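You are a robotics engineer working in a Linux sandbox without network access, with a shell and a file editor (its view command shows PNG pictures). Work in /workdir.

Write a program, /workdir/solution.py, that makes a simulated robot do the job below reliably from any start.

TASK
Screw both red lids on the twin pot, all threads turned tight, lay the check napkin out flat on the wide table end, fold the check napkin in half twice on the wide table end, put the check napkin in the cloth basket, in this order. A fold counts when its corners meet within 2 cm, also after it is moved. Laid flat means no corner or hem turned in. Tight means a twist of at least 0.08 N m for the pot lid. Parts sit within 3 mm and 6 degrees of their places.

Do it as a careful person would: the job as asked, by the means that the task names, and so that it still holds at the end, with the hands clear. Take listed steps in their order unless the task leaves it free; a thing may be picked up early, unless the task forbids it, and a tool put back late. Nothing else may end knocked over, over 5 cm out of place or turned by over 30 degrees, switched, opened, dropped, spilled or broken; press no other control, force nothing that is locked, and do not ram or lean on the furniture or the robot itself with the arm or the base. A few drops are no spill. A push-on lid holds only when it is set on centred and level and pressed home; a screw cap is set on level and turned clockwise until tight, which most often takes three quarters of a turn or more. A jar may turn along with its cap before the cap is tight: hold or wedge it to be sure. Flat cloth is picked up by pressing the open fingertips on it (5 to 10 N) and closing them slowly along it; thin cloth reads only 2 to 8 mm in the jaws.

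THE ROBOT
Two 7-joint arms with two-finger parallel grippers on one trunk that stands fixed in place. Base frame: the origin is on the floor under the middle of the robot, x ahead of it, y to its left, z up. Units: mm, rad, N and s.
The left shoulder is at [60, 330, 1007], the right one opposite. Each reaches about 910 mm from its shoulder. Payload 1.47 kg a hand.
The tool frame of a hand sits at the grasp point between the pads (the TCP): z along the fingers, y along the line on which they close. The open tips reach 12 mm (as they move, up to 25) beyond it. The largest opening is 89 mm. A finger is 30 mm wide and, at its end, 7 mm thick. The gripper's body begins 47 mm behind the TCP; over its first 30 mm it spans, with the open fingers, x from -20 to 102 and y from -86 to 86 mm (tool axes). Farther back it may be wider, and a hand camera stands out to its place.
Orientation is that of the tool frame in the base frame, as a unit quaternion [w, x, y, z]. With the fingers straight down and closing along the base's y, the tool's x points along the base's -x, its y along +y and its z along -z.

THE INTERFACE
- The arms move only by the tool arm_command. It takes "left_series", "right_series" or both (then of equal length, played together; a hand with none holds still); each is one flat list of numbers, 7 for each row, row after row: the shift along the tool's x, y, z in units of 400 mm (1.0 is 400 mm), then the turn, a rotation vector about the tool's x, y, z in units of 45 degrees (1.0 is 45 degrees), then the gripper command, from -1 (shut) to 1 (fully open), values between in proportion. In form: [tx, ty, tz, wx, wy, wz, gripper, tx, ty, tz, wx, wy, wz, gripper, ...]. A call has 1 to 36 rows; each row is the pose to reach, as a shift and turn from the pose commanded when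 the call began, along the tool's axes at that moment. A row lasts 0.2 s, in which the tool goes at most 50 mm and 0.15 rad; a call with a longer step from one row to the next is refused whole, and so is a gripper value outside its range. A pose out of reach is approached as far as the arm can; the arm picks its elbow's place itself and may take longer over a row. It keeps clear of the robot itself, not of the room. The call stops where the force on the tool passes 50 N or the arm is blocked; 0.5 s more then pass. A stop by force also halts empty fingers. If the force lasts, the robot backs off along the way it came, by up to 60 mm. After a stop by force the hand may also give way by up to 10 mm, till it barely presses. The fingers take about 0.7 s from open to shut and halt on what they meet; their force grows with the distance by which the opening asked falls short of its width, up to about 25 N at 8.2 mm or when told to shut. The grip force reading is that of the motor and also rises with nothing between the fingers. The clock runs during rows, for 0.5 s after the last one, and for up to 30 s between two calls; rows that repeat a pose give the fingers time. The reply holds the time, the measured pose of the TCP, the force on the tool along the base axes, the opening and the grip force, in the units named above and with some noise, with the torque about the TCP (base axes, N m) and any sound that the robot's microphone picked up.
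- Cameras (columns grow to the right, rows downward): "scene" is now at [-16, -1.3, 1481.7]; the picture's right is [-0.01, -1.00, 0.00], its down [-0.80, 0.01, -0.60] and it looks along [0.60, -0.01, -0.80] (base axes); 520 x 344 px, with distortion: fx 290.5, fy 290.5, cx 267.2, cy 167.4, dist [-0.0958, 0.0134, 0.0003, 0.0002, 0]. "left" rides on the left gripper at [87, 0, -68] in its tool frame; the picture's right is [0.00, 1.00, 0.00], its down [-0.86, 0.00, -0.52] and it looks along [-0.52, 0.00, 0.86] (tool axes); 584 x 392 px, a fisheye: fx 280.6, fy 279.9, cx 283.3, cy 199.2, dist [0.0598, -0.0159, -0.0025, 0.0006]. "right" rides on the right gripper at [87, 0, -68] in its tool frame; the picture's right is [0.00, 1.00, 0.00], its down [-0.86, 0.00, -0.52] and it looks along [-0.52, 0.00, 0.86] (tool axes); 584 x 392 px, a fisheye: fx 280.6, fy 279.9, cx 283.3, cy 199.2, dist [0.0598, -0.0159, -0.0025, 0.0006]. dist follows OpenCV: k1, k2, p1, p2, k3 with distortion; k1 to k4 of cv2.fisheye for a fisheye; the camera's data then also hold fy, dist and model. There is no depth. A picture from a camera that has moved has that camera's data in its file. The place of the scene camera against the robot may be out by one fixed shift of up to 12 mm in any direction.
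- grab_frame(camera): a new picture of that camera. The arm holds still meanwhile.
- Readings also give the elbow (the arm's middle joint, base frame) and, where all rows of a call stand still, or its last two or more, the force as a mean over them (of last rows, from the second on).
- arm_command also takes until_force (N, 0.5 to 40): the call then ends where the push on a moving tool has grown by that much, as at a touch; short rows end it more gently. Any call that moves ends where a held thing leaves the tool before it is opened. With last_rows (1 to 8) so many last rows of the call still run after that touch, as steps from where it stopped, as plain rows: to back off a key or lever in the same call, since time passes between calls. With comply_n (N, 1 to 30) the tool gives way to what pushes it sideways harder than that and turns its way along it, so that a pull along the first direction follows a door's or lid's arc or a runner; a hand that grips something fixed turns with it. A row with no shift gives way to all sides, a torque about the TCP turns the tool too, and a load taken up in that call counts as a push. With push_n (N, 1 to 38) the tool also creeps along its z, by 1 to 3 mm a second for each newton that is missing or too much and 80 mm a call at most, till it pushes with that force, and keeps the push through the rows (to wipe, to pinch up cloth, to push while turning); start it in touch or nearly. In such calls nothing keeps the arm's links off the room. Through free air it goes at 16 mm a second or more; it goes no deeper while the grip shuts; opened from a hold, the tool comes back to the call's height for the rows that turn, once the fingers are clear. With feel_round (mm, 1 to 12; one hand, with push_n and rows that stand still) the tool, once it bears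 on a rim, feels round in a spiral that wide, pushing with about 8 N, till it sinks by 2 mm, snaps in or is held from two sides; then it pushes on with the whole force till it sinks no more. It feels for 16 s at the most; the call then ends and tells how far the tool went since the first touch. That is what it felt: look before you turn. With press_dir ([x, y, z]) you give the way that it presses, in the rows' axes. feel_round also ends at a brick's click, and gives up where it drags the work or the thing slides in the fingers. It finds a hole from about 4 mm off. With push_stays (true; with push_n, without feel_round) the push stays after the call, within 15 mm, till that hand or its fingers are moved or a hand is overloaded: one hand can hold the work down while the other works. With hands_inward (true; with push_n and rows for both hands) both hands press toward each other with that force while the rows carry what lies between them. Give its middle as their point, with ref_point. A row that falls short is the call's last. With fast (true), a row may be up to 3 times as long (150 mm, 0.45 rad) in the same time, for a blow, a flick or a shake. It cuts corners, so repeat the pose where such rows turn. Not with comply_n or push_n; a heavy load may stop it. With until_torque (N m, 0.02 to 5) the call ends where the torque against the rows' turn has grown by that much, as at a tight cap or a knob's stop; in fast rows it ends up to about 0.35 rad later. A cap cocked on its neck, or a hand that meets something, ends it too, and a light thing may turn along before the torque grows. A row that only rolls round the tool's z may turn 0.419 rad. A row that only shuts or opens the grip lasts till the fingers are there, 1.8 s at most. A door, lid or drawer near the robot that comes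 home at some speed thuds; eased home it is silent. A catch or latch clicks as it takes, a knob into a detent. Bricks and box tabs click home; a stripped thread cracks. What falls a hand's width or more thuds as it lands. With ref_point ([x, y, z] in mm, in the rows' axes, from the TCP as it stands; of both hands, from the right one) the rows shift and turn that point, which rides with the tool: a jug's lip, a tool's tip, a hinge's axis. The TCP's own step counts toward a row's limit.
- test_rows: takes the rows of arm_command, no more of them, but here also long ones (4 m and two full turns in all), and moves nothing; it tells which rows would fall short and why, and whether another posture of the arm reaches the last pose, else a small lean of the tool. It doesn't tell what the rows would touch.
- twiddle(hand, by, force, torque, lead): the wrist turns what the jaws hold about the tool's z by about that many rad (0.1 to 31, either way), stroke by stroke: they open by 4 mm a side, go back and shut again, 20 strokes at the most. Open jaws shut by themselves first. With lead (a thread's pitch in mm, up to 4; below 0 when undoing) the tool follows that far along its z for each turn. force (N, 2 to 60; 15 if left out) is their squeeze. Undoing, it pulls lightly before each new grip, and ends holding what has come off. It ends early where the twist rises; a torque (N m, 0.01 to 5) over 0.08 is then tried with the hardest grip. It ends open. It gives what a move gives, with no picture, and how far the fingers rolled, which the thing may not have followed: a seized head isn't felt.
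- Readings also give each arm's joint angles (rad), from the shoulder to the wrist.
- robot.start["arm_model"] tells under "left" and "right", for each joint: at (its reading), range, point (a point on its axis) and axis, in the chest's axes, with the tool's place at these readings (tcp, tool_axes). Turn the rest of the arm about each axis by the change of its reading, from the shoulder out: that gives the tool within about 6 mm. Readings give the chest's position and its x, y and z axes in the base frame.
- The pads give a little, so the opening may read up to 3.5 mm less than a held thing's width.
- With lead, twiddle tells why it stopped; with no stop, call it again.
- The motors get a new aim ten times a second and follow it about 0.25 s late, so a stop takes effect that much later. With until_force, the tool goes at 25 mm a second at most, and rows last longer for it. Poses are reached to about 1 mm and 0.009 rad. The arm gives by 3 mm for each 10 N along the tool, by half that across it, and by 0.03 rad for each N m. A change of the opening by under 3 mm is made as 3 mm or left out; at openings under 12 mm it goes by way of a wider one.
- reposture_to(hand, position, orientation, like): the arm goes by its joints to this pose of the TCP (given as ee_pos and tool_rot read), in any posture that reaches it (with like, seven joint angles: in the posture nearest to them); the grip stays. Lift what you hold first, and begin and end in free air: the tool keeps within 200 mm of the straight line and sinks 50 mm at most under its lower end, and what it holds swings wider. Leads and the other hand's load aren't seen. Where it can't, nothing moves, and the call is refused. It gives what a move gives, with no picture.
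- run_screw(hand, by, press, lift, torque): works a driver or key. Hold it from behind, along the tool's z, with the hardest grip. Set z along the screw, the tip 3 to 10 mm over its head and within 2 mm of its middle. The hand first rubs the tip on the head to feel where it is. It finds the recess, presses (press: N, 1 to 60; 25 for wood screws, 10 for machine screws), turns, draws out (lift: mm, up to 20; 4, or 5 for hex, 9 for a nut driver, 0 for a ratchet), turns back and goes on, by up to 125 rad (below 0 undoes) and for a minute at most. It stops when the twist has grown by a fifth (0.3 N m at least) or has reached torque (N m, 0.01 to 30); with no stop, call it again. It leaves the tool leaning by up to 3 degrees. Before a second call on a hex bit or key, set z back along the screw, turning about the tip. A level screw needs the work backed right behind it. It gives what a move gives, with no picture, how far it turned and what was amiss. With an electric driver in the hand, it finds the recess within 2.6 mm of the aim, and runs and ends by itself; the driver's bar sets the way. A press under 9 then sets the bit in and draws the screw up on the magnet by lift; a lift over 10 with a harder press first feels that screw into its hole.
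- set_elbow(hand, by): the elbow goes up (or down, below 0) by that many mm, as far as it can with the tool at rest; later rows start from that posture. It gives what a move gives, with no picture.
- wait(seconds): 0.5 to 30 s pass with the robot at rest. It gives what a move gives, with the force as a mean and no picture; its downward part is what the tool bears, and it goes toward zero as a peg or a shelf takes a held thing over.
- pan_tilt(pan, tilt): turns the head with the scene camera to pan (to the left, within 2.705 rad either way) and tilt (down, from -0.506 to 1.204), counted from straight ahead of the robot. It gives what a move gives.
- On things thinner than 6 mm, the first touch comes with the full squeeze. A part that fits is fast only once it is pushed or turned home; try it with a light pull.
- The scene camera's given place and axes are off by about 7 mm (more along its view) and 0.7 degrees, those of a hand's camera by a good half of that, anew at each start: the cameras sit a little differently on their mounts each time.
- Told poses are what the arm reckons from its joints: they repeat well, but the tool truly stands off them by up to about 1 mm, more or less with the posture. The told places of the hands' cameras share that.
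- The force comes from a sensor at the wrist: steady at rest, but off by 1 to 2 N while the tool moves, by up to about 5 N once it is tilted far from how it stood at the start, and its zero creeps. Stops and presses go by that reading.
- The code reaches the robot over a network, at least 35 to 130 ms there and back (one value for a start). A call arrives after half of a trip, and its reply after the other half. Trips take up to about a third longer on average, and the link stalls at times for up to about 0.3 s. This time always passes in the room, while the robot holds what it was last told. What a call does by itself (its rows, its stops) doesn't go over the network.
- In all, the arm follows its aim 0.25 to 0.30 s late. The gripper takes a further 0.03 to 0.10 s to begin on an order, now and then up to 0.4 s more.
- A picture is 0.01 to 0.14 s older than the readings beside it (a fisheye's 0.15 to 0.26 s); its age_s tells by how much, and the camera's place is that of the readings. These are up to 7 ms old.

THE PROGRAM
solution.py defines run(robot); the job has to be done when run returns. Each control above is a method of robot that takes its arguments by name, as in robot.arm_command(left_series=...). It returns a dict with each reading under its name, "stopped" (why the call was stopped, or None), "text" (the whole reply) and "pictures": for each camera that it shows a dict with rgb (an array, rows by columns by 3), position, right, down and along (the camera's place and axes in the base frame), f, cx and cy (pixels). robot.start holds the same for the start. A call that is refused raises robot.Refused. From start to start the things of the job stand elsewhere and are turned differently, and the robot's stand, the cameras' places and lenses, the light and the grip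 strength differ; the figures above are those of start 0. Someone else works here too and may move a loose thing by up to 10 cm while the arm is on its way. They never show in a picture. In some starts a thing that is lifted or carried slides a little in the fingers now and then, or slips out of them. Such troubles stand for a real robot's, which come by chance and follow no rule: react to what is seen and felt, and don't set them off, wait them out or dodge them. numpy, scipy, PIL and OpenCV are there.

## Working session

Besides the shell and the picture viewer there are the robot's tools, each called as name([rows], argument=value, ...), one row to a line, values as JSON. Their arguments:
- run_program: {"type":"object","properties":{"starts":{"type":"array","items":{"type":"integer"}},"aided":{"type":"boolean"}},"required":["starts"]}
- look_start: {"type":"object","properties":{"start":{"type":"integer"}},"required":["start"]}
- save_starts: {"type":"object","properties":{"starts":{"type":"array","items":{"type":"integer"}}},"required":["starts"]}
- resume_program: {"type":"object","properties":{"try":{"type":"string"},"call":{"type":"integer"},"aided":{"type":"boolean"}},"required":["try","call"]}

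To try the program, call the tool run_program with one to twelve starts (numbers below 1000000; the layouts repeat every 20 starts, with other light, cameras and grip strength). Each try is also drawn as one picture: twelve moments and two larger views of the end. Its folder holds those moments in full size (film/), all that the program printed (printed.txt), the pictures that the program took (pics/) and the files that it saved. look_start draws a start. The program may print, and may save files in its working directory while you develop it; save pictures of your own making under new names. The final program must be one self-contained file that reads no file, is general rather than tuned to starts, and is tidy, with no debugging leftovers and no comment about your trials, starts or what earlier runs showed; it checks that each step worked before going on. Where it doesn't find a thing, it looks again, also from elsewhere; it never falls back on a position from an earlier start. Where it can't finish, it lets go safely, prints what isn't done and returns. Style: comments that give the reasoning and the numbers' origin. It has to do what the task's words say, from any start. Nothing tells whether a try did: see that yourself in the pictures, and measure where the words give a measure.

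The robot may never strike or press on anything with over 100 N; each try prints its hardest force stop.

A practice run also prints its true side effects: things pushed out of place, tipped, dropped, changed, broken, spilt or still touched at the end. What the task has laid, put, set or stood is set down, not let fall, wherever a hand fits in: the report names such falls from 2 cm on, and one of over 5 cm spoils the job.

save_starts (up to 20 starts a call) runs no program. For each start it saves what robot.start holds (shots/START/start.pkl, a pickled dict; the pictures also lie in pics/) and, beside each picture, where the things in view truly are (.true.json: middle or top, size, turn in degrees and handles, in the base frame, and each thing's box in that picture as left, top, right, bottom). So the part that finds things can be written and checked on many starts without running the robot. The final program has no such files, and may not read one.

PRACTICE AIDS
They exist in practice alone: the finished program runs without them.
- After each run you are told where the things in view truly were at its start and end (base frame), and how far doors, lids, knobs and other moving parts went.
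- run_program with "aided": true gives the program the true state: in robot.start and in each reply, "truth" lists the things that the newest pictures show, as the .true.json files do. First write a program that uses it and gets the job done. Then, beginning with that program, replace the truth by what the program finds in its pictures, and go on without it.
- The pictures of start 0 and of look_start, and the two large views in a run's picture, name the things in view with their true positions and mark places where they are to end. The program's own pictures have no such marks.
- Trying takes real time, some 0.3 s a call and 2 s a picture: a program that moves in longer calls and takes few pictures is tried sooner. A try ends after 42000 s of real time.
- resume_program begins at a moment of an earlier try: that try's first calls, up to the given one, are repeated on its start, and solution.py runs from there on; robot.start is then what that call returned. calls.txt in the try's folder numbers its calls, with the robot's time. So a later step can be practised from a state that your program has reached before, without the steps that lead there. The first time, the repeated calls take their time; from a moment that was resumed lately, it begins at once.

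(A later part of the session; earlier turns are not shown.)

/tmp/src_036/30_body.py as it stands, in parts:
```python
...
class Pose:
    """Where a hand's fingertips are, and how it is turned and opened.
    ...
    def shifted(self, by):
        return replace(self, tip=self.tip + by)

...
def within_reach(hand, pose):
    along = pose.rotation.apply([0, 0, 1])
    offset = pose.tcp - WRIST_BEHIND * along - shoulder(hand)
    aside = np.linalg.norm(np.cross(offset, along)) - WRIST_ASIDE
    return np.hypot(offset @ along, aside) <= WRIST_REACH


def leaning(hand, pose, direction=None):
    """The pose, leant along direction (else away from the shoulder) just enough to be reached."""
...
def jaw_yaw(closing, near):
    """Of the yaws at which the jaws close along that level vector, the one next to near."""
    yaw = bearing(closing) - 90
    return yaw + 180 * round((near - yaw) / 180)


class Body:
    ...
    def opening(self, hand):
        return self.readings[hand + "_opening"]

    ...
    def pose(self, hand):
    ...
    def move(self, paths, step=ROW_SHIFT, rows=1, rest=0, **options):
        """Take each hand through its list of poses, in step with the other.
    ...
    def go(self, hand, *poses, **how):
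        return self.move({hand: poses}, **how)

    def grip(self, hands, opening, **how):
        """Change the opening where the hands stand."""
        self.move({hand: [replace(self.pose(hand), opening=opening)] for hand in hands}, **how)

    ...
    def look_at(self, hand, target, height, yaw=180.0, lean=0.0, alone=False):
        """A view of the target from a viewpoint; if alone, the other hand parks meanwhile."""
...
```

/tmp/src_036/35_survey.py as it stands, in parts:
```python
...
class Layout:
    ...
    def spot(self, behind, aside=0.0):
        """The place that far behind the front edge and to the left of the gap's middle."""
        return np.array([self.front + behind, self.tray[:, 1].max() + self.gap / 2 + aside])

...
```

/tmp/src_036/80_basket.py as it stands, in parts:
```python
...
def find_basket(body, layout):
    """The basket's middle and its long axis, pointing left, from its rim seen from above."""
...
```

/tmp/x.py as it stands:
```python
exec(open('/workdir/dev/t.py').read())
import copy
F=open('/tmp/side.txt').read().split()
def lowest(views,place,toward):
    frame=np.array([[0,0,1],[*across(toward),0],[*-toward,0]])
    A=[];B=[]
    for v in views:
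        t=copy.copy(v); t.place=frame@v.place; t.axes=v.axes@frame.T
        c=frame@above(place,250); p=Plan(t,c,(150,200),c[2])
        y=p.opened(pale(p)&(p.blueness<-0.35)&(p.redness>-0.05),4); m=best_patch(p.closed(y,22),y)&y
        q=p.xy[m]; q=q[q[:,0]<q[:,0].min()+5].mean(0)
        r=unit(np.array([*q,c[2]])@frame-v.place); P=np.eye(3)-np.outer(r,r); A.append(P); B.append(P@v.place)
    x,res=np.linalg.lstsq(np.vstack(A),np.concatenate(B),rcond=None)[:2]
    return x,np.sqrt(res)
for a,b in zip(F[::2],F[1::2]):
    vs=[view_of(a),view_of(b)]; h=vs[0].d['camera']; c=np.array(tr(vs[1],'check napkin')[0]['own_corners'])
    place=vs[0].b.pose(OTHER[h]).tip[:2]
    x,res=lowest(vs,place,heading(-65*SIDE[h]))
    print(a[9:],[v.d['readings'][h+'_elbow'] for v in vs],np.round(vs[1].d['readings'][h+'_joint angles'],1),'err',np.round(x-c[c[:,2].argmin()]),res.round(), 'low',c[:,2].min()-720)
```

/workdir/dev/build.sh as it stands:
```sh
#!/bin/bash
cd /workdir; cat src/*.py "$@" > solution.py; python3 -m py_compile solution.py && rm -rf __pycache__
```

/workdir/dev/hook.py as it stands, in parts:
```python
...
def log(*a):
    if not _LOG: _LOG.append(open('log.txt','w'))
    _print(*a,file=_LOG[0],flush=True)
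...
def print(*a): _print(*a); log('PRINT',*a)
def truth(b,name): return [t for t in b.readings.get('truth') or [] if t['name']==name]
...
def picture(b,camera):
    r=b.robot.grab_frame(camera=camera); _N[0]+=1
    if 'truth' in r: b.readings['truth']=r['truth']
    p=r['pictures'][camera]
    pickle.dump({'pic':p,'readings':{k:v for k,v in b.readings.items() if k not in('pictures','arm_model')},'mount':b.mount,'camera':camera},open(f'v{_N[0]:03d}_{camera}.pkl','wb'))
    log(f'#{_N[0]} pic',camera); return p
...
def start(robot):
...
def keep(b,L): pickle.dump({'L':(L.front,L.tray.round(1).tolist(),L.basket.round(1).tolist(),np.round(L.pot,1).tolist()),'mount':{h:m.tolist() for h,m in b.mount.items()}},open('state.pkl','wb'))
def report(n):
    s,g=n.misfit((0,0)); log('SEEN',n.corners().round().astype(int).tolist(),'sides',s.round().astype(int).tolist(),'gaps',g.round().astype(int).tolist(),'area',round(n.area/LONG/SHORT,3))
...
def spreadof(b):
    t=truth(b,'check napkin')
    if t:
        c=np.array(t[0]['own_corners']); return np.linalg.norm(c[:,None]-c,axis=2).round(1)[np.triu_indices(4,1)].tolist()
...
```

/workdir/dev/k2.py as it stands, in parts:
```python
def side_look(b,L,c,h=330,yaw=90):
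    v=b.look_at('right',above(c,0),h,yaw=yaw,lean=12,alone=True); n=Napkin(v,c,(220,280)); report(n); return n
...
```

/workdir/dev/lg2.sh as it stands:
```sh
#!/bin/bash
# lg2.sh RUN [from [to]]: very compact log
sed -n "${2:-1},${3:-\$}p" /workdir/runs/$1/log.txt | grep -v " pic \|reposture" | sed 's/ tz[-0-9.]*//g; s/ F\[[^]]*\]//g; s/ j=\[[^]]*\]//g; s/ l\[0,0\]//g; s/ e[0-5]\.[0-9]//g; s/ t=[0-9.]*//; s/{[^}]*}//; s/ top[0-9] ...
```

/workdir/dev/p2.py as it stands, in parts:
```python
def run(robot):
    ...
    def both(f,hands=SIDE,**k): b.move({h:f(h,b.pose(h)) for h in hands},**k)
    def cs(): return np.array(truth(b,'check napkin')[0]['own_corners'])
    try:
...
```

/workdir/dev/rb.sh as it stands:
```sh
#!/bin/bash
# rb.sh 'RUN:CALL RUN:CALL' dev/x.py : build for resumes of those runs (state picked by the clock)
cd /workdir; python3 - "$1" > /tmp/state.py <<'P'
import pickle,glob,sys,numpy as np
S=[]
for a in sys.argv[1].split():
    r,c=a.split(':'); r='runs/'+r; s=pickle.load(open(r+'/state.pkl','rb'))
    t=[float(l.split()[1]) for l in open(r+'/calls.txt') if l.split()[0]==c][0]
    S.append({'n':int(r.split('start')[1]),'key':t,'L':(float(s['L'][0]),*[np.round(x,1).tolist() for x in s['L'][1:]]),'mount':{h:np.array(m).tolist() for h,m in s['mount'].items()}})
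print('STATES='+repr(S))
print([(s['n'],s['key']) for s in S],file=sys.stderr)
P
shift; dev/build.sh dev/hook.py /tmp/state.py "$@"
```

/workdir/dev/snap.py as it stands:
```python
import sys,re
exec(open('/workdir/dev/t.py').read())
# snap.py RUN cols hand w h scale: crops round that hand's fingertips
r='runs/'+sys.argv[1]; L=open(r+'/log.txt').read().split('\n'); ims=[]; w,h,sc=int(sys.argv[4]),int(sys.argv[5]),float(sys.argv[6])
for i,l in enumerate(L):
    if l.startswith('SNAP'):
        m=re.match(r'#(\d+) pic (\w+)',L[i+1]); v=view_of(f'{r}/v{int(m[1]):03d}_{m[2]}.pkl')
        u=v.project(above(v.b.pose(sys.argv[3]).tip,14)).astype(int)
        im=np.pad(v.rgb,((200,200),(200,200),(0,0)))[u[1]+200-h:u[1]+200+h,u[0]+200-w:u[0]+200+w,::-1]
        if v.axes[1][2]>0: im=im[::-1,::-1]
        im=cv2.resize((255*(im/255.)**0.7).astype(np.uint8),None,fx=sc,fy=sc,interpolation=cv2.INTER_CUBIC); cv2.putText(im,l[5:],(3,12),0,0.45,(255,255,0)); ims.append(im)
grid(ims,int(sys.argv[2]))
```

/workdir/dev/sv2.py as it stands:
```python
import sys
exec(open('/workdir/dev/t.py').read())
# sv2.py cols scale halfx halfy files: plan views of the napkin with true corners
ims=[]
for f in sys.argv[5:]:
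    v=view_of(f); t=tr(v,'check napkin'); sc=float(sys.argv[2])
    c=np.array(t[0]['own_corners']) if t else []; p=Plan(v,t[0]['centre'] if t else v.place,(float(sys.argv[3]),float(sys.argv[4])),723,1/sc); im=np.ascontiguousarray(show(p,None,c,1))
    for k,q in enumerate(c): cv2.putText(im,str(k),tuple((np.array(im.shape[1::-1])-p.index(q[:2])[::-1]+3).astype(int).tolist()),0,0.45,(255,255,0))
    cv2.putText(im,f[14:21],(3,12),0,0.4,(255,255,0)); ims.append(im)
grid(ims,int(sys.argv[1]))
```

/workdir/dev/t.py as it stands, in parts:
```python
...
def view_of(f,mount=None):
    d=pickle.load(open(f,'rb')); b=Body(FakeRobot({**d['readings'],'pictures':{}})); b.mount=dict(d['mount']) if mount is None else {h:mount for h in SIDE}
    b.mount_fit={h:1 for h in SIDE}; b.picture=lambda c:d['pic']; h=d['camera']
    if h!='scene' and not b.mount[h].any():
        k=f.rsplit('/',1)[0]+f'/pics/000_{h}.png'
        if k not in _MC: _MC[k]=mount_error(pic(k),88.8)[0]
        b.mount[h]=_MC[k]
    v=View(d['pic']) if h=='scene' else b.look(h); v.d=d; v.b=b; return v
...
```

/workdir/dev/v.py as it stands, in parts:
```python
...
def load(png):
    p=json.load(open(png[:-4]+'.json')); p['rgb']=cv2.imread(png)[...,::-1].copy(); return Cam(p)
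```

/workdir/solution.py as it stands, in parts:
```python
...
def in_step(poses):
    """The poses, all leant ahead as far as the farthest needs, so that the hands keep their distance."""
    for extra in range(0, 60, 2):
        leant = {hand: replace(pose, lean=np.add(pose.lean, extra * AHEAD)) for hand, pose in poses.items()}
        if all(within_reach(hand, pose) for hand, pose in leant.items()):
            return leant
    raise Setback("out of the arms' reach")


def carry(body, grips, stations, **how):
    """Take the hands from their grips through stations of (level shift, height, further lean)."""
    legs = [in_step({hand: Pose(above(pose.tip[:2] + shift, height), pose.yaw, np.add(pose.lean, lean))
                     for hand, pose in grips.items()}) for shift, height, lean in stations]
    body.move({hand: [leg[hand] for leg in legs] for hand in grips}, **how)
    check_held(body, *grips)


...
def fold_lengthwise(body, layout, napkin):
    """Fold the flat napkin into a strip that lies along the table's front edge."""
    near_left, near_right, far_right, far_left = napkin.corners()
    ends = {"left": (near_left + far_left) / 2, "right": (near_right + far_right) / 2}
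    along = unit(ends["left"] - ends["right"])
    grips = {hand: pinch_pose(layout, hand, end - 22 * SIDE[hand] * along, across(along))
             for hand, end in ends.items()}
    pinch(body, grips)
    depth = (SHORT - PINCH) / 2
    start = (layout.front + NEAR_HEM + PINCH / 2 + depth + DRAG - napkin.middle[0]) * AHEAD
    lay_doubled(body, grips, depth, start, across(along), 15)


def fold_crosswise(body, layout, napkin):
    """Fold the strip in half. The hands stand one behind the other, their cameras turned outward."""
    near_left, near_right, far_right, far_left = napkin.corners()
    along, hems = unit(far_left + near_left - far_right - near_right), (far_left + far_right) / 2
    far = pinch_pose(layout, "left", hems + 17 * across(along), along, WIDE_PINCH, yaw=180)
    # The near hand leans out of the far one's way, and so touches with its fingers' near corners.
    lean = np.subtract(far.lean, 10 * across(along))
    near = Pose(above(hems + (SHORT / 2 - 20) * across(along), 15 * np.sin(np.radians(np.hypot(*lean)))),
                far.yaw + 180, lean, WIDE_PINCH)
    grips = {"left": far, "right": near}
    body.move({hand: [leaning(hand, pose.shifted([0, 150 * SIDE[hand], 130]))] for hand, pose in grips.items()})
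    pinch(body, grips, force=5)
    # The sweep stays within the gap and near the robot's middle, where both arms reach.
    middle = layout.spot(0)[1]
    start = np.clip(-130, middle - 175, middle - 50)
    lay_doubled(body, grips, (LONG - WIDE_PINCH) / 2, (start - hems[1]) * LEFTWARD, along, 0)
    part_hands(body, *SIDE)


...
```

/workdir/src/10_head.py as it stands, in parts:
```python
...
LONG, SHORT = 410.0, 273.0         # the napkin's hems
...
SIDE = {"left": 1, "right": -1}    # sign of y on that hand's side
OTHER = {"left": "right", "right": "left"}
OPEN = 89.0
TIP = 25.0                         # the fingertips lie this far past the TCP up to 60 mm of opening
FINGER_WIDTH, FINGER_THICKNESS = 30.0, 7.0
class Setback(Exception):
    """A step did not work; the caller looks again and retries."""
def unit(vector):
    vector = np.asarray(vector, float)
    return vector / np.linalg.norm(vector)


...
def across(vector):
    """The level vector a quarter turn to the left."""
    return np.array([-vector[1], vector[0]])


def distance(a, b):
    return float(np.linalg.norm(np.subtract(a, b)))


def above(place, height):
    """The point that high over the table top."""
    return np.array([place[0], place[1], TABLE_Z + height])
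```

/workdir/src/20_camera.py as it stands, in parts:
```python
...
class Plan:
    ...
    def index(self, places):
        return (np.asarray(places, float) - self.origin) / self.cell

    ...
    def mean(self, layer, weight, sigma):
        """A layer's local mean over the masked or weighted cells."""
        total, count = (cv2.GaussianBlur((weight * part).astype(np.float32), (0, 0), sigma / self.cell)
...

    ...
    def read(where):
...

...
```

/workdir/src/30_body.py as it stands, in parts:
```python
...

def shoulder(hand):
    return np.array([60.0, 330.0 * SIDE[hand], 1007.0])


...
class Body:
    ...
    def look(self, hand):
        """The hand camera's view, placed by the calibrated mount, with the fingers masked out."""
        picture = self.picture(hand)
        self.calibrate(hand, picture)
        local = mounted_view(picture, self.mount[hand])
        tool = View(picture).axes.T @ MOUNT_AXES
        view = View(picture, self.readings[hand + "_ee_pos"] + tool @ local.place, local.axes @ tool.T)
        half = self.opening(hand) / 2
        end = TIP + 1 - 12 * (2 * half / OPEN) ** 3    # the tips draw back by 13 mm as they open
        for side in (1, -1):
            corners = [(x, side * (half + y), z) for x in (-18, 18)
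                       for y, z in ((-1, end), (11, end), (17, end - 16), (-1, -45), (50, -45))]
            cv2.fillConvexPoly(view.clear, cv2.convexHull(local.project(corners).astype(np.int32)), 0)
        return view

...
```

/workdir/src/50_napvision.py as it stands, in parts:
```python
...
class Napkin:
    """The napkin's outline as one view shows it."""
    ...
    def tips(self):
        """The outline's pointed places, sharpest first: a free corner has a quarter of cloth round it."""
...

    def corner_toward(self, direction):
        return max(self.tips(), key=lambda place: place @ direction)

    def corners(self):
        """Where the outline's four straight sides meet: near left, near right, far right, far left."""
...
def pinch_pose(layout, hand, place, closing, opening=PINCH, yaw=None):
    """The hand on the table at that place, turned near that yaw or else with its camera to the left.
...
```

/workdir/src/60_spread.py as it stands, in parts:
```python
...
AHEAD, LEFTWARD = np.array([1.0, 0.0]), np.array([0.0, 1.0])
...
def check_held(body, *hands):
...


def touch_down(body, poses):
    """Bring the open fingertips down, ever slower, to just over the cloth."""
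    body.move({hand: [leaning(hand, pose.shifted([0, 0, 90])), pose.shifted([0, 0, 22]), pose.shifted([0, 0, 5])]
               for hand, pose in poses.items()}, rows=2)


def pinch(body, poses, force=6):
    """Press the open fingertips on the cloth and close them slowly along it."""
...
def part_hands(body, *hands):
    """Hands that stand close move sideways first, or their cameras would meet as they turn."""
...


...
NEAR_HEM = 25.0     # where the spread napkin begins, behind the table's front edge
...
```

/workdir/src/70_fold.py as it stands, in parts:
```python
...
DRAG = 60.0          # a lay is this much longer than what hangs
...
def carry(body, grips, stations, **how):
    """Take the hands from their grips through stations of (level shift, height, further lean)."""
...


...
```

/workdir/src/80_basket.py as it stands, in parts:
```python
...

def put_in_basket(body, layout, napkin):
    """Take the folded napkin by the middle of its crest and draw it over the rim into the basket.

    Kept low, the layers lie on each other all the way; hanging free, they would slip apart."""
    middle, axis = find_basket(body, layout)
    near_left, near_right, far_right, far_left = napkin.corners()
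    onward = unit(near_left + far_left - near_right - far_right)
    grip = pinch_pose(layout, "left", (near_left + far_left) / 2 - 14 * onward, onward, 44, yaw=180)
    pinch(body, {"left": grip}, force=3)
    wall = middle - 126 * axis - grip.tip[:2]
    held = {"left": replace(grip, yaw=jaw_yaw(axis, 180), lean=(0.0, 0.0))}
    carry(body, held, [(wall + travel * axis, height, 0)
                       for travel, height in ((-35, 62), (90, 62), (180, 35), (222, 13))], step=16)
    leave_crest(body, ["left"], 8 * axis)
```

```bash
cd /workdir; cat > dev/k3.py <<'E'
def drawn_back(opening):
    return 55 - np.sqrt(55 ** 2 - (opening / 2 - 9) ** 2)
def run(robot):
    b,L=start(robot)
    def cs(): return np.array(truth(b,'check napkin')[0]['own_corners'])
    try:
        c=cs()[:,:2]; hems=c.mean(0)+[JX,JY]; along=unit(c[0]+c[3]-c[1]-c[2]); op=88
        far=pinch_pose(L,'left',hems+17*across(along),along,op,yaw=180)
        lean=np.subtract(far.lean,10*across(along))
        near=Pose(above(hems+(SHORT/2-20)*across(along),15*np.sin(np.radians(np.hypot(*lean)))),far.yaw+180,lean,op)
        grips={'left':far,'right':near}
        b.move({h:[leaning(h,p.shifted([0,150*SIDE[h],130]))] for h,p in grips.items()})
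        pinch(b,{h:p.shifted([0,0,-drawn_back(op)]) for h,p in grips.items()},force=FORCE); print('pinch',[b.opening(h) for h in SIDE],(cs()[:,:2]-c).tolist())
        depth=(LONG-op)/2; st=(L.spot(0)[1]-50-hems[1])*LEFTWARD
        carry(b,grips,[(0,depth+24,0),(st,depth+20,0)],step=25,rest=2); print('hang',[b.opening(h) for h in SIDE],cs().tolist())
        carry(b,grips,[(st+s*(depth+DRAG)*along,h,0) for s,h in ((0.22,depth-10),(0.43,depth-42),(0.85,depth/5),(1,6))],step=16); print('laid',cs().tolist())
        b.grip(SIDE,34); print('open',cs().tolist())
        b.move({h:[b.pose(h).shifted([0,0,28]),b.pose(h).shifted([*45*along,32]),b.pose(h).shifted([*45*along,80])] for h in SIDE},step=15); print('left',cs().tolist(),spreadof(b))
        part_hands(b,*SIDE)
        n=side_look(b,L,L.spot(100,80),260,180); print('fold2',spreadof(b))
    except Setback as e: print('SETBACK',e)
    print(b.readings['clock'],round(_time.time()-_T0))
E
echo 'JX,JY,FORCE=0,-5,5' > /tmp/par.py; dev/rb.sh '042_start23:60' /tmp/par.py dev/k3.py
```

```text
[(23, 153.0)]
```

resume_program(try="042_start23", call=60, aided=true)

```text
start 23: the program crashed; ended at 182 s after 9 calls; force stops 0; side effects: none; picture: runs/044_start23/film.png
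truly, at the start (base frame, mm): twin pot middle [687.0, -292.0, 759.0], turned -94.0 degrees; pot lid middle [586.0, -240.0, 731.0], turned -94.0 degrees; pot lid middle [579.0, -330.0, 731.0], turned -94.0 degrees; check napkin middle [681.0, 21.0, 739.0], its own corners [[618.0, 74.0, 724.0], [660.0, -60.0, 731.0], [633.0, -90.0, 738.0], [725.0, 94.0, 721.0]], 30% lying open; wide table end top [665.0, 0.0, 720.0], turned 90.0 degrees; cloth basket top [609.0, 397.0, 724.0], turned -94.0 degrees; cloth basket middle [609.0, 397.0, 737.0], turned -94.0 degrees; dish cloth middle [581.0, -601.0, 723.0], its own corners [[644.0, -657.0, 721.0], [645.0, -650.0, 723.0], [642.0, -650.0, 724.0], [639.0, -655.0, 725.0]], 27% lying open; food container middle [760.0, -590.0, 746.0], turned 94.0 degrees
truly, at the end (base frame, mm): twin pot middle [687.0, -292.0, 759.0], turned -94.0 degrees; pot lid middle [586.0, -240.0, 731.0], turned -94.0 degrees; pot lid middle [579.0, -330.0, 731.0], turned -94.0 degrees; check napkin middle [580.0, 139.0, 723.0], its own corners [[630.0, 29.0, 721.0], [642.0, 38.0, 722.0], [639.0, 37.0, 724.0], [633.0, 36.0, 723.0]], 26% lying open; wide table end top [665.0, 0.0, 720.0], turned 90.0 degrees; cloth basket top [609.0, 397.0, 724.0], turned -94.0 degrees; cloth basket middle [609.0, 397.0, 737.0], turned -94.0 degrees; pastry brush middle [795.0, 540.0, 726.0], turned -94.0 degrees; ribbed bowl middle [1020.0, 279.0, 761.0], turned 90.0 degrees
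pinch [10.1, 2.9] [[1.0, -43.0], [-1.0, 37.0], [-1.0, 36.0], [1.0, -42.0]]
hang [10.1, 2.9] [[631.0, -6.0, 721.0], [644.0, -12.0, 732.0], [642.0, -21.0, 732.0], [633.0, -6.0, 724.0]]
laid [[630.0, 29.0, 722.0], [641.0, 38.0, 722.0], [638.0, 38.0, 724.0], [633.0, 36.0, 724.0]]
open [[630.0, 29.0, 721.0], [642.0, 38.0, 722.0], [639.0, 37.0, 724.0], [633.0, 36.0, 723.0]]
left [[630.0, 29.0, 721.0], [642.0, 38.0, 722.0], [639.0, 37.0, 724.0], [633.0, 36.0, 723.0]] [15.0, 12.4, 7.9, 3.7, 9.3, 6.2]
Traceback (most recent call last):
  File "solution.py", line 1558, in run
    n=side_look(b,L,L.spot(100,80),260,180); print('fold2',spreadof(b))
      ^^^^^^^^^
NameError: name 'side_look' is not defined
```

```bash
cd /workdir; ls runs/044_start23/film; python3 - <<'P'
import cv2,glob
f=sorted(glob.glob('/workdir/runs/044_start23/film/*'))
print([cv2.imread(x).shape for x in f][-3:])
P
dev/lg2.sh 044_start23; cat runs/044_start23/calls.txt | tail -12 | cut -c1-150
```

```text
00_149s.png
01_149s.png
02_159s.png
03_159s.png
04_159s.png
05_168s.png
06_168s.png
07_177s.png
08_177s.png
09_177s.png
10_182s.png
11_182s.png
[(400, 640, 3), (400, 640, 3), (400, 640, 3)]
STATE 23
#1 L[625,190,128] y179 op88.9 R[527,-108,133] y359 l[10,0] op88.9 | [[647,254,721],[638,-162,721],[637,-162,722],[648,250,721]] o0.51
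#2 L[625,41,-7] y179 op88.9 R[527,43,-5] y359 l[10,0] op88.9 
#3 L[626,40,2] y178 e9.4 op10.4 R[527,44,3] y359 l[11,0] e8.3 op2.9 | [[651,212,721],[637,-125,721],[636,-126,723],[651,208,721]] o0.41
#4 L[625,41,5] y178 op10.1 R[525,43,7] y359 l[10,0] op2.9 | [[648,211,721],[637,-125,721],[636,-126,723],[649,208,721]] o0.41
PRINT pinch [10.1, 2.9] [[1.0, -43.0], [-1.0, 37.0], [-1.0, 36.0], [1.0, -42.0]]
#5 L[625,-14,181] y179 op10.1 R[527,-12,181] y359 l[10,0] op2.9 | [[631,-6,721],[644,-12,732],[642,-21,732],[633,-6,724]] o0.05
PRINT hang [10.1, 2.9] [[631.0, -6.0, 721.0], [644.0, -12.0, 732.0], [642.0, -21.0, 732.0], [633.0, -6.0, 724.0]]
#6 L[631,207,6] y179 op10.1 R[531,211,7] y359 l[10,0] op2.9 | [[630,29,722],[641,38,722],[638,38,724],[633,36,724]] o0.23
PRINT laid [[630.0, 29.0, 722.0], [641.0, 38.0, 722.0], [638.0, 38.0, 724.0], [633.0, 36.0, 724.0]]
#7 L[631,207,6] y179 op33.8 R[531,211,7] y359 l[10,0] op33.8 | [[630,29,721],[642,38,722],[639,37,724],[633,36,723]] o0.24
PRINT open [[630.0, 29.0, 721.0], [642.0, 38.0, 722.0], [639.0, 37.0, 724.0], [633.0, 36.0, 723.0]]
#8 L[632,252,86] y179 op33.8 R[531,254,86] y359 l[10,0] op33.8 | [[630,29,721],[642,38,722],[639,37,724],[633,36,723]] o0.26
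PRINT left [[630.0, 29.0, 721.0], [642.0, 38.0, 722.0], [639.0, 37.0, 724.0], [633.0, 36.0, 723.0]] [15.0, 12.4, 7.9, 3.7, 9.3, 6.2]
#9 L[633,382,137] y179 op33.8 R[533,126,137] y359 l[10,0] op33.8 
58 146.9 s arm_command
59 148.9 s arm_command
60 153.0 s arm_command
61 158.7 s arm_command
62 161.6 s arm_command
63 166.8 s arm_command
64 168.0 s arm_command
65 171.2 s arm_command
66 175.8 s arm_command
67 177.0 s arm_command
68 180.2 s arm_command
69 181.8 s arm_command
```

View /workdir/runs/044_start23/film.png

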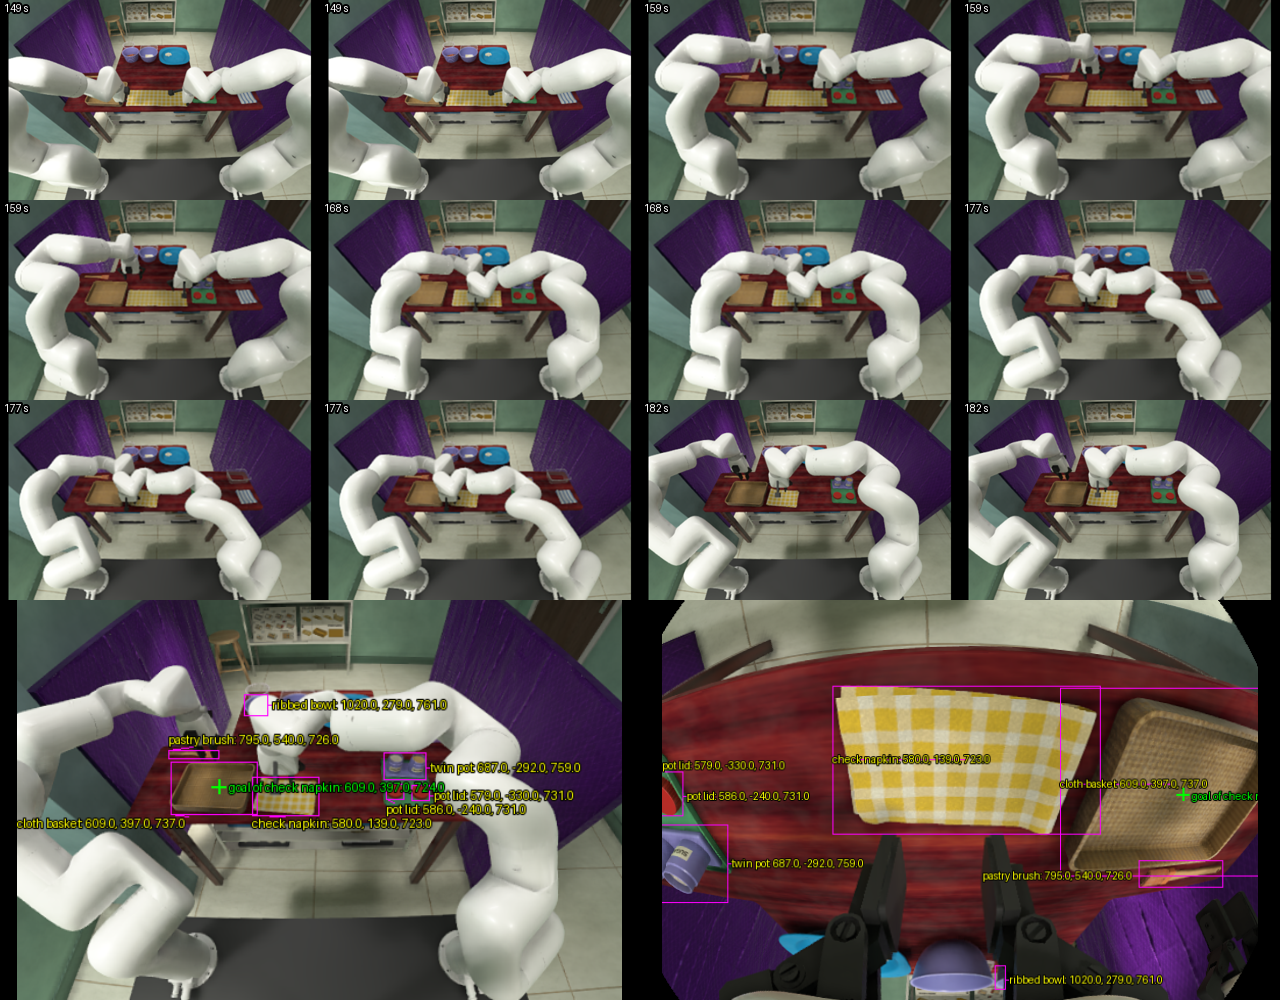

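```bash
cd /workdir; cat dev/t.py; cat > /tmp/b.py <<'E'
exec(open('/workdir/dev/t.py').read())
import glob,pickle
M={}
for f in sorted(glob.glob('runs/03[3-8]*/v*_right.pkl')):
    n=f.split('/')[1].split('start')[1]
    if n in M: continue
    fs=sorted(glob.glob(f.rsplit('/',1)[0]+'/v*.pkl')); d=pickle.load(open(fs[-1],'rb')); M[n]=d['mount']
A=np.array([[*m[h][:3],*np.degrees(m[h][3:])] for m in M.values() for h in SIDE])
np.set_printoptions(precision=2,suppress=True); print(len(A),A.mean(0),A.std(0))
E
python3 /tmp/b.py
```

```text
import glob,json,pickle,time
for _f in sorted(glob.glob('/workdir/src/*.py')): exec(compile(open(_f).read(),_f,'exec'))
np.set_printoptions(suppress=True, linewidth=200, precision=2)
def pic(png):
    p=json.load(open(png[:-4]+'.json')); p['rgb']=cv2.imread(png)[...,::-1].copy(); return p
def hv(p,err,tcp=None):
    v=View(p); R=v.axes.T@MOUNT_AXES; t=mounted_view(p,err)
    tcp=v.place-R@MOUNT_PLACE if tcp is None else np.array(tcp)
    return View(p,tcp+R@t.place,t.axes@R.T)
def show(plan,mask=None,pts=(),scale=1):
    im=np.clip(plan.rgb,0,255).astype(np.uint8).copy(); im[~plan.seen]//=3
    if mask is not None:
        cs,_=cv2.findContours(mask.astype(np.uint8),cv2.RETR_LIST,cv2.CHAIN_APPROX_NONE); cv2.drawContours(im,cs,-1,(0,255,255),1)
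    for p in pts: cv2.circle(im,tuple(np.round(plan.index(p[:2])[::-1]).astype(int)),2,(0,0,255),-1)
    im=im[::-1,::-1,::-1]
    return cv2.resize(im,None,fx=scale,fy=scale,interpolation=cv2.INTER_AREA)
class FakeRobot:
    def __init__(s,r): s.start=r
_MC={}
def view_of(f,mount=None):
    d=pickle.load(open(f,'rb')); b=Body(FakeRobot({**d['readings'],'pictures':{}})); b.mount=dict(d['mount']) if mount is None else {h:mount for h in SIDE}
    b.mount_fit={h:1 for h in SIDE}; b.picture=lambda c:d['pic']; h=d['camera']
    if h!='scene' and not b.mount[h].any():
        k=f.rsplit('/',1)[0]+f'/pics/000_{h}.png'
        if k not in _MC: _MC[k]=mount_error(pic(k),88.8)[0]
        b.mount[h]=_MC[k]
    v=View(d['pic']) if h=='scene' else b.look(h); v.d=d; v.b=b; return v
def grid(ims,cols,out='/tmp/m.png'):
    H=max(i.shape[0] for i in ims); W=max(i.shape[1] for i in ims)
    M=np.zeros((H*((len(ims)+cols-1)//cols),W*cols,3),np.uint8)
    for k,i in enumerate(ims): M[k//cols*H:k//cols*H+i.shape[0],k%cols*W:k%cols*W+i.shape[1]]=i
    cv2.imwrite(out,M)
def tr(v,name): return [t for t in v.d['readings'].get('truth') or [] if t['name']==name]
24 [ 0.91  0.54 -2.09 -0.01 -0.03 -0.05] [3.48 2.1  3.71 0.14 0.03 0.21]
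```

```bash
cd /workdir; cat > /tmp/b.py <<'E'
exec(open('/workdir/dev/t.py').read())
import glob,pickle
for f in sorted(glob.glob('runs/0[1-4]*/v*_[rl]*.pkl')):
    d=pickle.load(open(f,'rb')); t=[x for x in d['readings'].get('truth') or [] if x['name']=='check napkin']
    if not t or t[0]['top_z']>730 or not (t[0]['lies_open']>0.97 or 0.49<t[0]['lies_open']<0.52): continue
    v=view_of(f); t=t[0]; p=v.b.pose(d['camera'])
    if p.tip[2]<720+100: continue
    try: n=Napkin(v,t['centre'],(220,280))
    except Setback: continue
    c=n.corners(); T=np.array(t['own_corners'] if t['lies_open']>0.9 else t['corners'])[:,:2]; e=np.array([q-T[np.linalg.norm(T-q,axis=1).argmin()] for q in c])
    if np.abs(e).max()>16: continue
    print(f[5:],round(p.yaw),np.round(p.lean),round(v.place[2]-720),e.mean(0).round(1),'nearfar',e[:2,0].mean().round(1),e[2:,0].mean().round(1),'lr',e[[0,3],1].mean().round(1),e[1:3,1].mean().round(1),np.round(v.b.mount[d['camera']][:3],1),t['lies_open'])
E
python3 /tmp/b.py
```

```text
018_start9/v006_right.pkl 180 [20.  0.] 418 [1.9 1.5] nearfar 0.9 2.9 lr 2.0 1.0 [-2.8  1.7  0.5] 0.98
034_start45/v101_right.pkl 180 [20.  0.] 429 [2.9 1.2] nearfar 0.5 5.3 lr 4.3 -1.9 [ 3.4 -2.3 -7.4] 0.99
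038_start20/v056_right.pkl 180 [20. -0.] 421 [4.  0.3] nearfar 1.6 6.3 lr 1.2 -0.6 [ 5.7 -0.9  0. ] 0.99
038_start23/v046_right.pkl 180 [20. -0.] 421 [10.3  1. ] nearfar 8.4 12.2 lr 4.0 -2.0 [-1.2  3.6 -1.1] 0.98
038_start31/v051_right.pkl 180 [20. -0.] 416 [6.1 0.7] nearfar 5.5 6.8 lr 3.0 -1.5 [-5.9  1.9  2.8] 0.98
038_start42/v080_right.pkl 180 [20.  0.] 423 [2.4 0.6] nearfar 1.7 3.0 lr 3.2 -1.9 [ 1.9  2.9 -2.2] 0.99
040_start23/v002_right.pkl 180 [20.  0.] 420 [9.9 1.2] nearfar 8.0 11.9 lr 4.1 -1.7 [-1.2  3.6 -1.1] 0.98
042_start23/v002_right.pkl 180 [20.  0.] 420 [9.9 0.8] nearfar 7.7 12.0 lr 4.0 -2.3 [-1.2  3.6 -1.1] 0.98
042_start23/v016_right.pkl 180 [20. -0.] 421 [7.2 1.7] nearfar 5.8 8.5 lr 2.7 0.6 [-1.2  3.6 -1.1] 0.51
```

```bash
cd /workdir
python3 - <<'P'
import re
def sub(f,a,b,n=1):
    s=open(f).read(); assert a in s,(f,a); open(f,'w').write(s.replace(a,b,n))
sub('src/30_body.py','''def shoulder(hand):''','''def drawn_back(opening):
    """By how much open fingertips fall short of TIP: they swing on links of 55 mm."""
    return 55 - np.sqrt(55 ** 2 - (opening / 2 - 9) ** 2)


def shoulder(hand):''')
sub('src/30_body.py','''        end = TIP + 1 - 12 * (2 * half / OPEN) ** 3    # the tips draw back by 13 mm as they open
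''','''        end = TIP + 1 - drawn_back(2 * half)
''')
sub('src/10_head.py','''TIP = 25.0                         # the fingertips lie this far past the TCP up to 60 mm of opening''','''TIP = 25.0                         # shut fingertips lie this far past the TCP''')
sub('src/60_spread.py','''    body.move({hand: [leaning(hand, pose.shifted([0, 0, 90])), pose.shifted([0, 0, 22]), pose.shifted([0, 0, 5])]
               for hand, pose in poses.items()}, rows=2)''','''    body.move({hand: [leaning(hand, pose.shifted([0, 0, 90])),
                      *(pose.shifted([0, 0, height - drawn_back(pose.opening)]) for height in (23, 6))]
               for hand, pose in poses.items()}, rows=2)''')
sub('src/50_napvision.py','''    def corner_toward(self, direction):
        return max(self.tips(), key=lambda place: place @ direction)

''','')
P
cat > src/70_fold.py <<'E'


# ---------------------------------------------------------------- folding

# A pinch raises a crest. Pinched at both ends of its middle line and lifted, the napkin hangs
# doubled with its corners level, and drawn out along the table it lies folded.

DRAG = 60.0          # a lay is this much longer than what hangs


def measure(body, layout, near):
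    """The corners of the napkin that lies near that place, seen from opposite sides.

    A hand camera's tilt shifts what it sees by up to 10 mm; in the mean of the two views that cancels."""
    hand = "left" if near[1] > 60 else "right"
    views = [body.look_at(hand, above(near, 0), 380, yaw, lean, alone=True)
             for yaw, lean in ((180, 16), (180 - 170 * SIDE[hand], 0))]
    return [Napkin(view, near, (220, 330)) for view in views]


def in_step(poses):
    """The poses, all leant ahead as far as the farthest needs, so that the hands keep their distance."""
    for extra in range(0, 60, 2):
        leant = {hand: replace(pose, lean=np.add(pose.lean, extra * AHEAD)) for hand, pose in poses.items()}
        if all(within_reach(hand, pose) for hand, pose in leant.items()):
            return leant
    raise Setback("out of the arms' reach")


def carry(body, grips, stations, **how):
    """Take the hands from their grips through stations of (level shift, height, further lean)."""
    legs = [in_step({hand: Pose(above(pose.tip[:2] + shift, height), pose.yaw, np.add(pose.lean, lean))
                     for hand, pose in grips.items()}) for shift, height, lean in stations]
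    body.move({hand: [leg[hand] for leg in legs] for hand in grips}, **how)
    check_held(body, *grips)


def leave_crest(body, hands, crest, onward):
    """Let go of a crest that high, and tip it over onward with the hind finger on the way up."""
    body.grip(hands, 0.75 * crest + 3)
    body.move({hand: [leaning(hand, body.pose(hand).shifted([*ahead * onward, rise]), AHEAD)
                      for ahead, rise in ((0, 0.6 * crest), (crest, 0.7 * crest), (crest, 80))] for hand in hands}, step=15)


def lay_doubled(body, grips, length, start, direction, lean):
    """Lift the crest till the halves of that length of cloth hang, shift it by start and lay it out that way."""
    crest = grips["left"].opening / 2
    depth = length / 2 - crest
    carry(body, grips, [(0, depth + 28, 0), (start, depth + 24, 0)], step=25, rest=2)
    # Hems that land steeply buckle and tuck under, so they graze the table at 1 in 2 and bend back.
    # In the end they slide, which draws all layers taut.
    carry(body, grips, [(start + share * (depth + DRAG) * direction, height, -share ** 2 * lean * direction)
                        for share, height in ((0.22, depth - 10), (0.43, depth - 42), (0.85, depth / 5), (1, 6 + lean / 5))],
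          step=16)
    leave_crest(body, grips, crest, direction)


def fold_lengthwise(body, layout, corners):
    """Fold the flat napkin into a strip that lies along the table's front edge."""
    near_left, near_right, far_right, far_left = corners
    ends = {"left": (near_left + far_left) / 2, "right": (near_right + far_right) / 2}
    along = unit(ends["left"] - ends["right"])
    grips = {hand: pinch_pose(layout, hand, end - 22 * SIDE[hand] * along, across(along))
             for hand, end in ends.items()}
    pinch(body, grips)
    start = (layout.front + NEAR_HEM + SHORT / 2 + DRAG - corners[:, 0].mean()) * AHEAD
    lay_doubled(body, grips, SHORT, start, across(along), 15)


def fold_crosswise(body, layout, corners):
    """Fold the strip in half. The hands stand one behind the other, their cameras turned outward.

    The lower layer lags some 8 mm behind the upper one, so only wide open fingers gather both."""
    near_left, near_right, far_right, far_left = corners
    along, hems = unit(far_left + near_left - far_right - near_right), (far_left + far_right) / 2
    hems -= 2 * along    # the half that ends up underneath goes the longer way round the crest
    middle = layout.spot(0)[1]
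    outer = "left" if middle > 0 else "right"
    far = pinch_pose(layout, outer, hems + 17 * across(along), along, OPEN, yaw=180)
    # The near hand leans out of the far one's way, and so touches with its fingers' near corners.
    lean = np.subtract(far.lean, 10 * across(along))
    near = Pose(above(hems + (SHORT / 2 - 20) * across(along), 15 * np.sin(np.radians(np.hypot(*lean)))),
                far.yaw + 180 * SIDE[outer], lean, OPEN)
    grips = {outer: far, OTHER[outer]: near}
    body.move({hand: [leaning(hand, pose.shifted([0, 150 * SIDE[hand], 130]))] for hand, pose in grips.items()})
    pinch(body, grips, force=5)
    # The sweep stays within the gap, and as near to the far hand's shoulder as may be.
    start = middle - 105 + 50 * SIDE[outer]
    lay_doubled(body, grips, LONG, (start - hems[1]) * LEFTWARD, along, 0)
    part_hands(body, *SIDE)
E
python3 - <<'P'
s=open('/workdir/src/80_basket.py').read()
i=s.index('def put_in_basket')
s=s[:i]+'''def take_crest(body, layout, corners):
    """Pin the folded napkin with one fingertip and push its crest against that with the other.

    A finger that slid on the napkin would drag the top layer along, so the hand follows the closing."""
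    near_left, near_right, far_right, far_left = corners
    onward = unit(near_left + far_left - near_right - far_right)
    grip = pinch_pose(layout, "left", (near_left + far_left) / 2 - 12 * onward, onward, 40, yaw=180)
    touch_down(body, {"left": grip.shifted([0, 0, 4])})
    SNAP(0)
    pose = body.pose("left")
    body.go("left", pose, replace(pose.shifted([*-17 * onward, 0]), opening=0), rows=8, push_n=3)
    SNAP(1)
    body.go("left", body.pose("left").shifted([0, 0, 8]), rows=3)
    SNAP(2)
    check_held(body, "left")
    return replace(body.pose("left"), lean=(0.0, 0.0))


def put_in_basket(body, layout, corners):
    """Draw the folded napkin by its crest over the rim into the basket.

    Kept low, the layers lie on each other all the way; hanging free, they would slip apart."""
    middle, axis = find_basket(body, layout)
    grip = take_crest(body, layout, corners)
    wall = middle - 126 * axis - grip.tip[:2]
    held = {"left": replace(grip, yaw=jaw_yaw(axis, 180))}
    carry(body, held, [(wall + travel * axis, height, 0)
                       for travel, height in ((-35, 62), (90, 62), (170, 35), (200, 13))], step=16)
    leave_crest(body, ["left"], 20, axis)
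'''
open('/workdir/src/80_basket.py','w').write(s)
P
cat >> dev/hook.py <<'E'
def cs(b): return np.array(truth(b,'check napkin')[0]['own_corners']) if truth(b,'check napkin') else None
_ms=measure
def measure(b,L,near):
    r=_ms(b,L,near); keep(b,L)
    for n in r if isinstance(r,list) else [r]: report(n)
    t=truth(b,'check napkin')
    if t: log('TRUE',np.array(t[0]['corners'])[:,:2].astype(int).tolist(),spreadof(b),'top',t[0]['top_z'],t[0]['lies_open'])
    return r
def SNAP(tag): pass
E
cat > dev/k4.py <<'E'
def run(robot):
    global SNAP
    b,L=start(robot)
    def both(near): return np.mean([n.corners() for n in measure(b,L,near)],0)
    try:
        c=both(L.spot(95))
        fold_crosswise(b,L,c); print('fold2',spreadof(b))
        c=both(L.spot(95,100)); crest=(c[0]+c[3])/2
        middle,axis=find_basket(b,L)
        view=Pose(above((c[0,0]-65,crest[1]-30),58),360,(60,0),OPEN)
        b.go('right',Pose(above((470,-60),180),300,(20,0),OPEN),view,rest=2)
        def SNAP(tag):
            log('SNAP',tag,b.opening('left')); b.picture('right'); print('snap',tag,b.opening('left'),spreadof(b))
            if tag==2: b.go('right',Pose(above((400,-60),180),300,(20,0),OPEN))
        globals()['find_basket']=lambda *a:(middle,axis)
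        put_in_basket(b,L,c); both(middle); print('basket',spreadof(b))
    except Setback as e: print('SETBACK',e)
    print(b.readings['clock'],round(_time.time()-_T0))
E
dev/rb.sh '042_start23:60' dev/k4.py
```

```text
[(23, 153.0)]
```

resume_program(try="042_start23", call=60, aided=true)

```text
start 23: the program ran to its end; ended at 253 s after 35 calls; force stops 0; side effects: none; picture: runs/045_start23/film.png
truly, at the start (base frame, mm): twin pot middle [687.0, -292.0, 759.0], turned -94.0 degrees; pot lid middle [586.0, -240.0, 731.0], turned -94.0 degrees; pot lid middle [579.0, -330.0, 731.0], turned -94.0 degrees; check napkin middle [681.0, 21.0, 739.0], its own corners [[618.0, 74.0, 724.0], [660.0, -60.0, 731.0], [633.0, -90.0, 738.0], [725.0, 94.0, 721.0]], 30% lying open; wide table end top [665.0, 0.0, 720.0], turned 90.0 degrees; cloth basket top [609.0, 397.0, 724.0], turned -94.0 degrees; cloth basket middle [609.0, 397.0, 737.0], turned -94.0 degrees; dish cloth middle [581.0, -601.0, 723.0], its own corners [[644.0, -657.0, 721.0], [645.0, -650.0, 723.0], [642.0, -650.0, 724.0], [639.0, -655.0, 725.0]], 27% lying open; food container middle [760.0, -590.0, 746.0], turned 94.0 degrees
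truly, at the end (base frame, mm): twin pot middle [687.0, -292.0, 759.0], turned -94.0 degrees; pot lid middle [586.0, -240.0, 731.0], turned -94.0 degrees; pot lid middle [579.0, -330.0, 731.0], turned -94.0 degrees; check napkin middle [598.0, 383.0, 727.0], its own corners [[635.0, 269.0, 736.0], [652.0, 279.0, 725.0], [652.0, 281.0, 729.0], [637.0, 272.0, 732.0]], 27% lying open; wide table end top [665.0, 0.0, 720.0], turned 90.0 degrees; cloth basket top [609.0, 397.0, 724.0], turned -94.0 degrees; cloth basket middle [609.0, 397.0, 737.0], turned -94.0 degrees; dish cloth middle [581.0, -601.0, 723.0], its own corners [[644.0, -657.0, 721.0], [645.0, -650.0, 723.0], [642.0, -650.0, 724.0], [639.0, -655.0, 725.0]], 27% lying open; pastry brush middle [795.0, 540.0, 726.0], turned -94.0 degrees; pot tray middle [632.0, -288.0, 726.0], turned -94.0 degrees
fold2 [18.3, 15.8, 7.2, 3.0, 12.1, 9.5]
snap 0 39.6 [18.3, 15.8, 7.2, 3.0, 12.1, 9.5]
snap 1 10.1 [18.3, 16.4, 7.2, 2.8, 12.1, 9.9]
snap 2 10.1 [18.8, 17.1, 8.1, 2.8, 12.1, 9.9]
basket [22.6, 22.0, 5.4, 4.5, 18.0, 17.7]
252.5 509
```

```bash
cd /workdir; dev/lg2.sh 045_start23; python3 dev/snap.py 045_start23 3 left 110 70 2
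```

```text
STATE 23
#1 R[543,36,266] y180 l[16,0] op88.9 L[350,440,240] y180 op88.9 | [[647,254,721],[638,-162,721],[637,-162,722],[648,250,721]] o0.51
#3 R[535,44,287] y350 op88.9 L[350,440,240] y180 op88.9 
SEEN [[518, 256], [505, -158], [644, -164], [657, 258]] sides [414, 139, 422, 140] gaps [1, 5, 5, 7] area 0.522
SEEN [[509, 252], [495, -161], [633, -167], [647, 252]] sides [413, 138, 419, 138] gaps [1, 4, 6, 7] area 0.517
TRUE [[511, 253], [501, -161], [638, -162], [647, 254]] [416.1, 416.1, 4.1, 1.4, 412.1, 412.1] 728.0 0.51
>> fold_crosswise
#5 L[628,194,130] y178 op88.9 R[528,-103,133] y358 l[10,-1] op88.9 
#6 L[627,42,-8] y178 op88.9 R[530,46,-4] y358 l[10,0] op88.9 
#7 L[629,42,2] y178 e9.8 op10.4 R[530,47,3] y358 l[10,0] e7.5 op3.2 | [[648,214,721],[637,-124,721],[635,-124,723],[648,210,721]] o0.41
#8 L[627,43,6] y178 op10.1 R[529,46,8] y358 l[10,0] op2.9 | [[647,214,721],[637,-124,721],[635,-124,723],[648,210,721]] o0.42
#9 L[628,-19,185] y178 op10.1 R[528,-15,184] y358 l[10,0] op2.9 | [[627,-20,721],[645,-23,737],[644,-31,736],[631,-8,727]] o0.05
#10 L[636,202,5] y178 op10.1 R[535,205,6] y358 l[10,0] op3.2 | [[629,22,724],[644,32,721],[642,31,723],[633,28,725]] o0.23
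#11 L[635,202,5] y178 op36.0 R[535,204,6] y358 l[10,0] op36.0 | [[629,22,724],[644,32,721],[642,31,723],[633,28,724]] o0.25
#12 L[637,246,86] y178 op36.0 R[537,248,86] y358 l[20,0] op36.0 | [[629,22,724],[644,32,721],[642,31,723],[633,28,724]] o0.26
#13 L[636,376,136] y178 op36.0 R[537,119,137] y358 l[20,0] op36.0 
PRINT fold2 [18.3, 15.8, 7.2, 3.0, 12.1, 9.5]
#14 L[543,135,266] y180 l[16,0] op86.8 R[349,-440,241] y180 op88.9 
#17 L[534,128,287] y10 op86.8 R[350,-440,239] y180 op88.9 
SEEN [[522, 246], [495, 36], [642, 23], [659, 232]] sides [211, 147, 209, 137] gaps [1, 5, 6, 3] area 0.27
SEEN [[520, 248], [494, 39], [640, 24], [659, 234]] sides [211, 147, 211, 140] gaps [3, 6, 7, 0] area 0.273
TRUE [[495, 42], [644, 32], [656, 230], [520, 242]] [18.3, 15.8, 7.2, 3.0, 12.1, 9.5] 737.0 0.26
#19 L[589,397,252] y180 l[15,0] op86.8 
#21 R[459,209,58] y360 l[60,0] op88.9 
>> put_in_basket
#22 L[589,228,9] y174 op39.6 
SNAP 0 39.6
PRINT snap 0 39.6 [18.3, 15.8, 7.2, 3.0, 12.1, 9.5]
#24 L[588,211,3] y174 e6.1 op10.1 | [[629,21,724],[644,31,721],[642,31,723],[633,27,724]] o0.25
SNAP 1 10.1
PRINT snap 1 10.1 [18.3, 16.4, 7.2, 2.8, 12.1, 9.9]
#26 L[588,211,9] y174 op10.1 | [[629,20,724],[644,31,721],[642,31,723],[633,27,724]] o0.25
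SNAP 2 10.1
PRINT snap 2 10.1 [18.8, 17.1, 8.1, 2.8, 12.1, 9.9]
#28 R[401,-60,181] y300 l[20,0] op88.9 
#29 L[615,471,14] y176 op10.1 | [[635,269,736],[651,279,725],[651,281,729],[637,272,732]] o0.26
#30 L[615,471,14] y176 op18.0 
#31 L[617,491,94] y176 op18.0 | [[635,269,736],[652,279,725],[652,281,729],[637,272,732]] o0.27
#32 L[573,396,266] y180 l[16,0] op88.9 R[350,-440,240] y180 op88.9 
#34 L[566,389,288] y10 op88.9 R[350,-440,240] y180 op88.9 
SEEN [[545, 504], [501, 295], [652, 260], [685, 476]] sides [214, 155, 218, 143] gaps [1, 3, 15, 4] area 0.288
SEEN [[546, 506], [502, 296], [652, 262], [689, 478]] sides [214, 154, 219, 146] gaps [3, 10, 13, 2] area 0.29
TRUE [[506, 297], [652, 279], [678, 473], [548, 499]] [22.6, 22.0, 5.4, 4.5, 18.0, 17.7] 739.0 0.27
PRINT basket [22.6, 22.0, 5.4, 4.5, 18.0, 17.7]
PRINT 252.5 509
```

View /tmp/m.png

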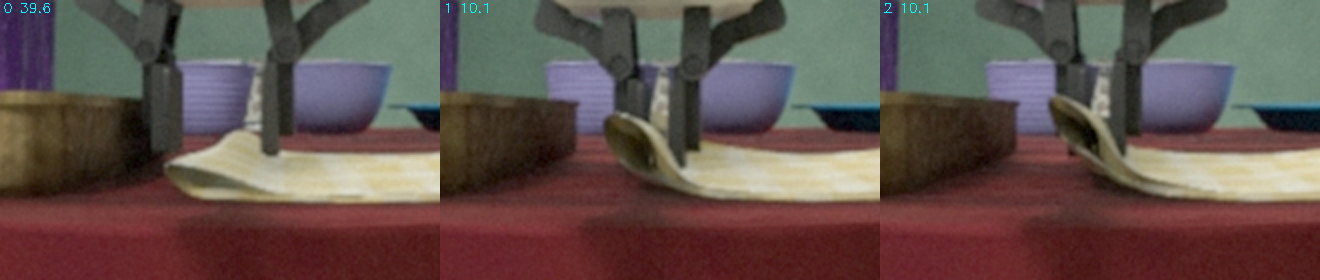

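```bash
cd /workdir; cp /tmp/m.png /tmp/m0.png; ls runs/045_start23/*.pkl; python3 dev/sv2.py 3 1.6 120 150 runs/045_start23/v015_left.pkl runs/045_start23/v018_left.pkl runs/045_start23/v033_left.pkl; cp /tmp/m.png /tmp/m1.png; cp /tmp/m0.png /tmp/m.png
```

```text
runs/045_start23/state.pkl
runs/045_start23/v002_right.pkl
runs/045_start23/v004_right.pkl
runs/045_start23/v015_left.pkl
runs/045_start23/v018_left.pkl
runs/045_start23/v020_left.pkl
runs/045_start23/v023_right.pkl
runs/045_start23/v025_right.pkl
runs/045_start23/v027_right.pkl
runs/045_start23/v033_left.pkl
runs/045_start23/v035_left.pkl
```

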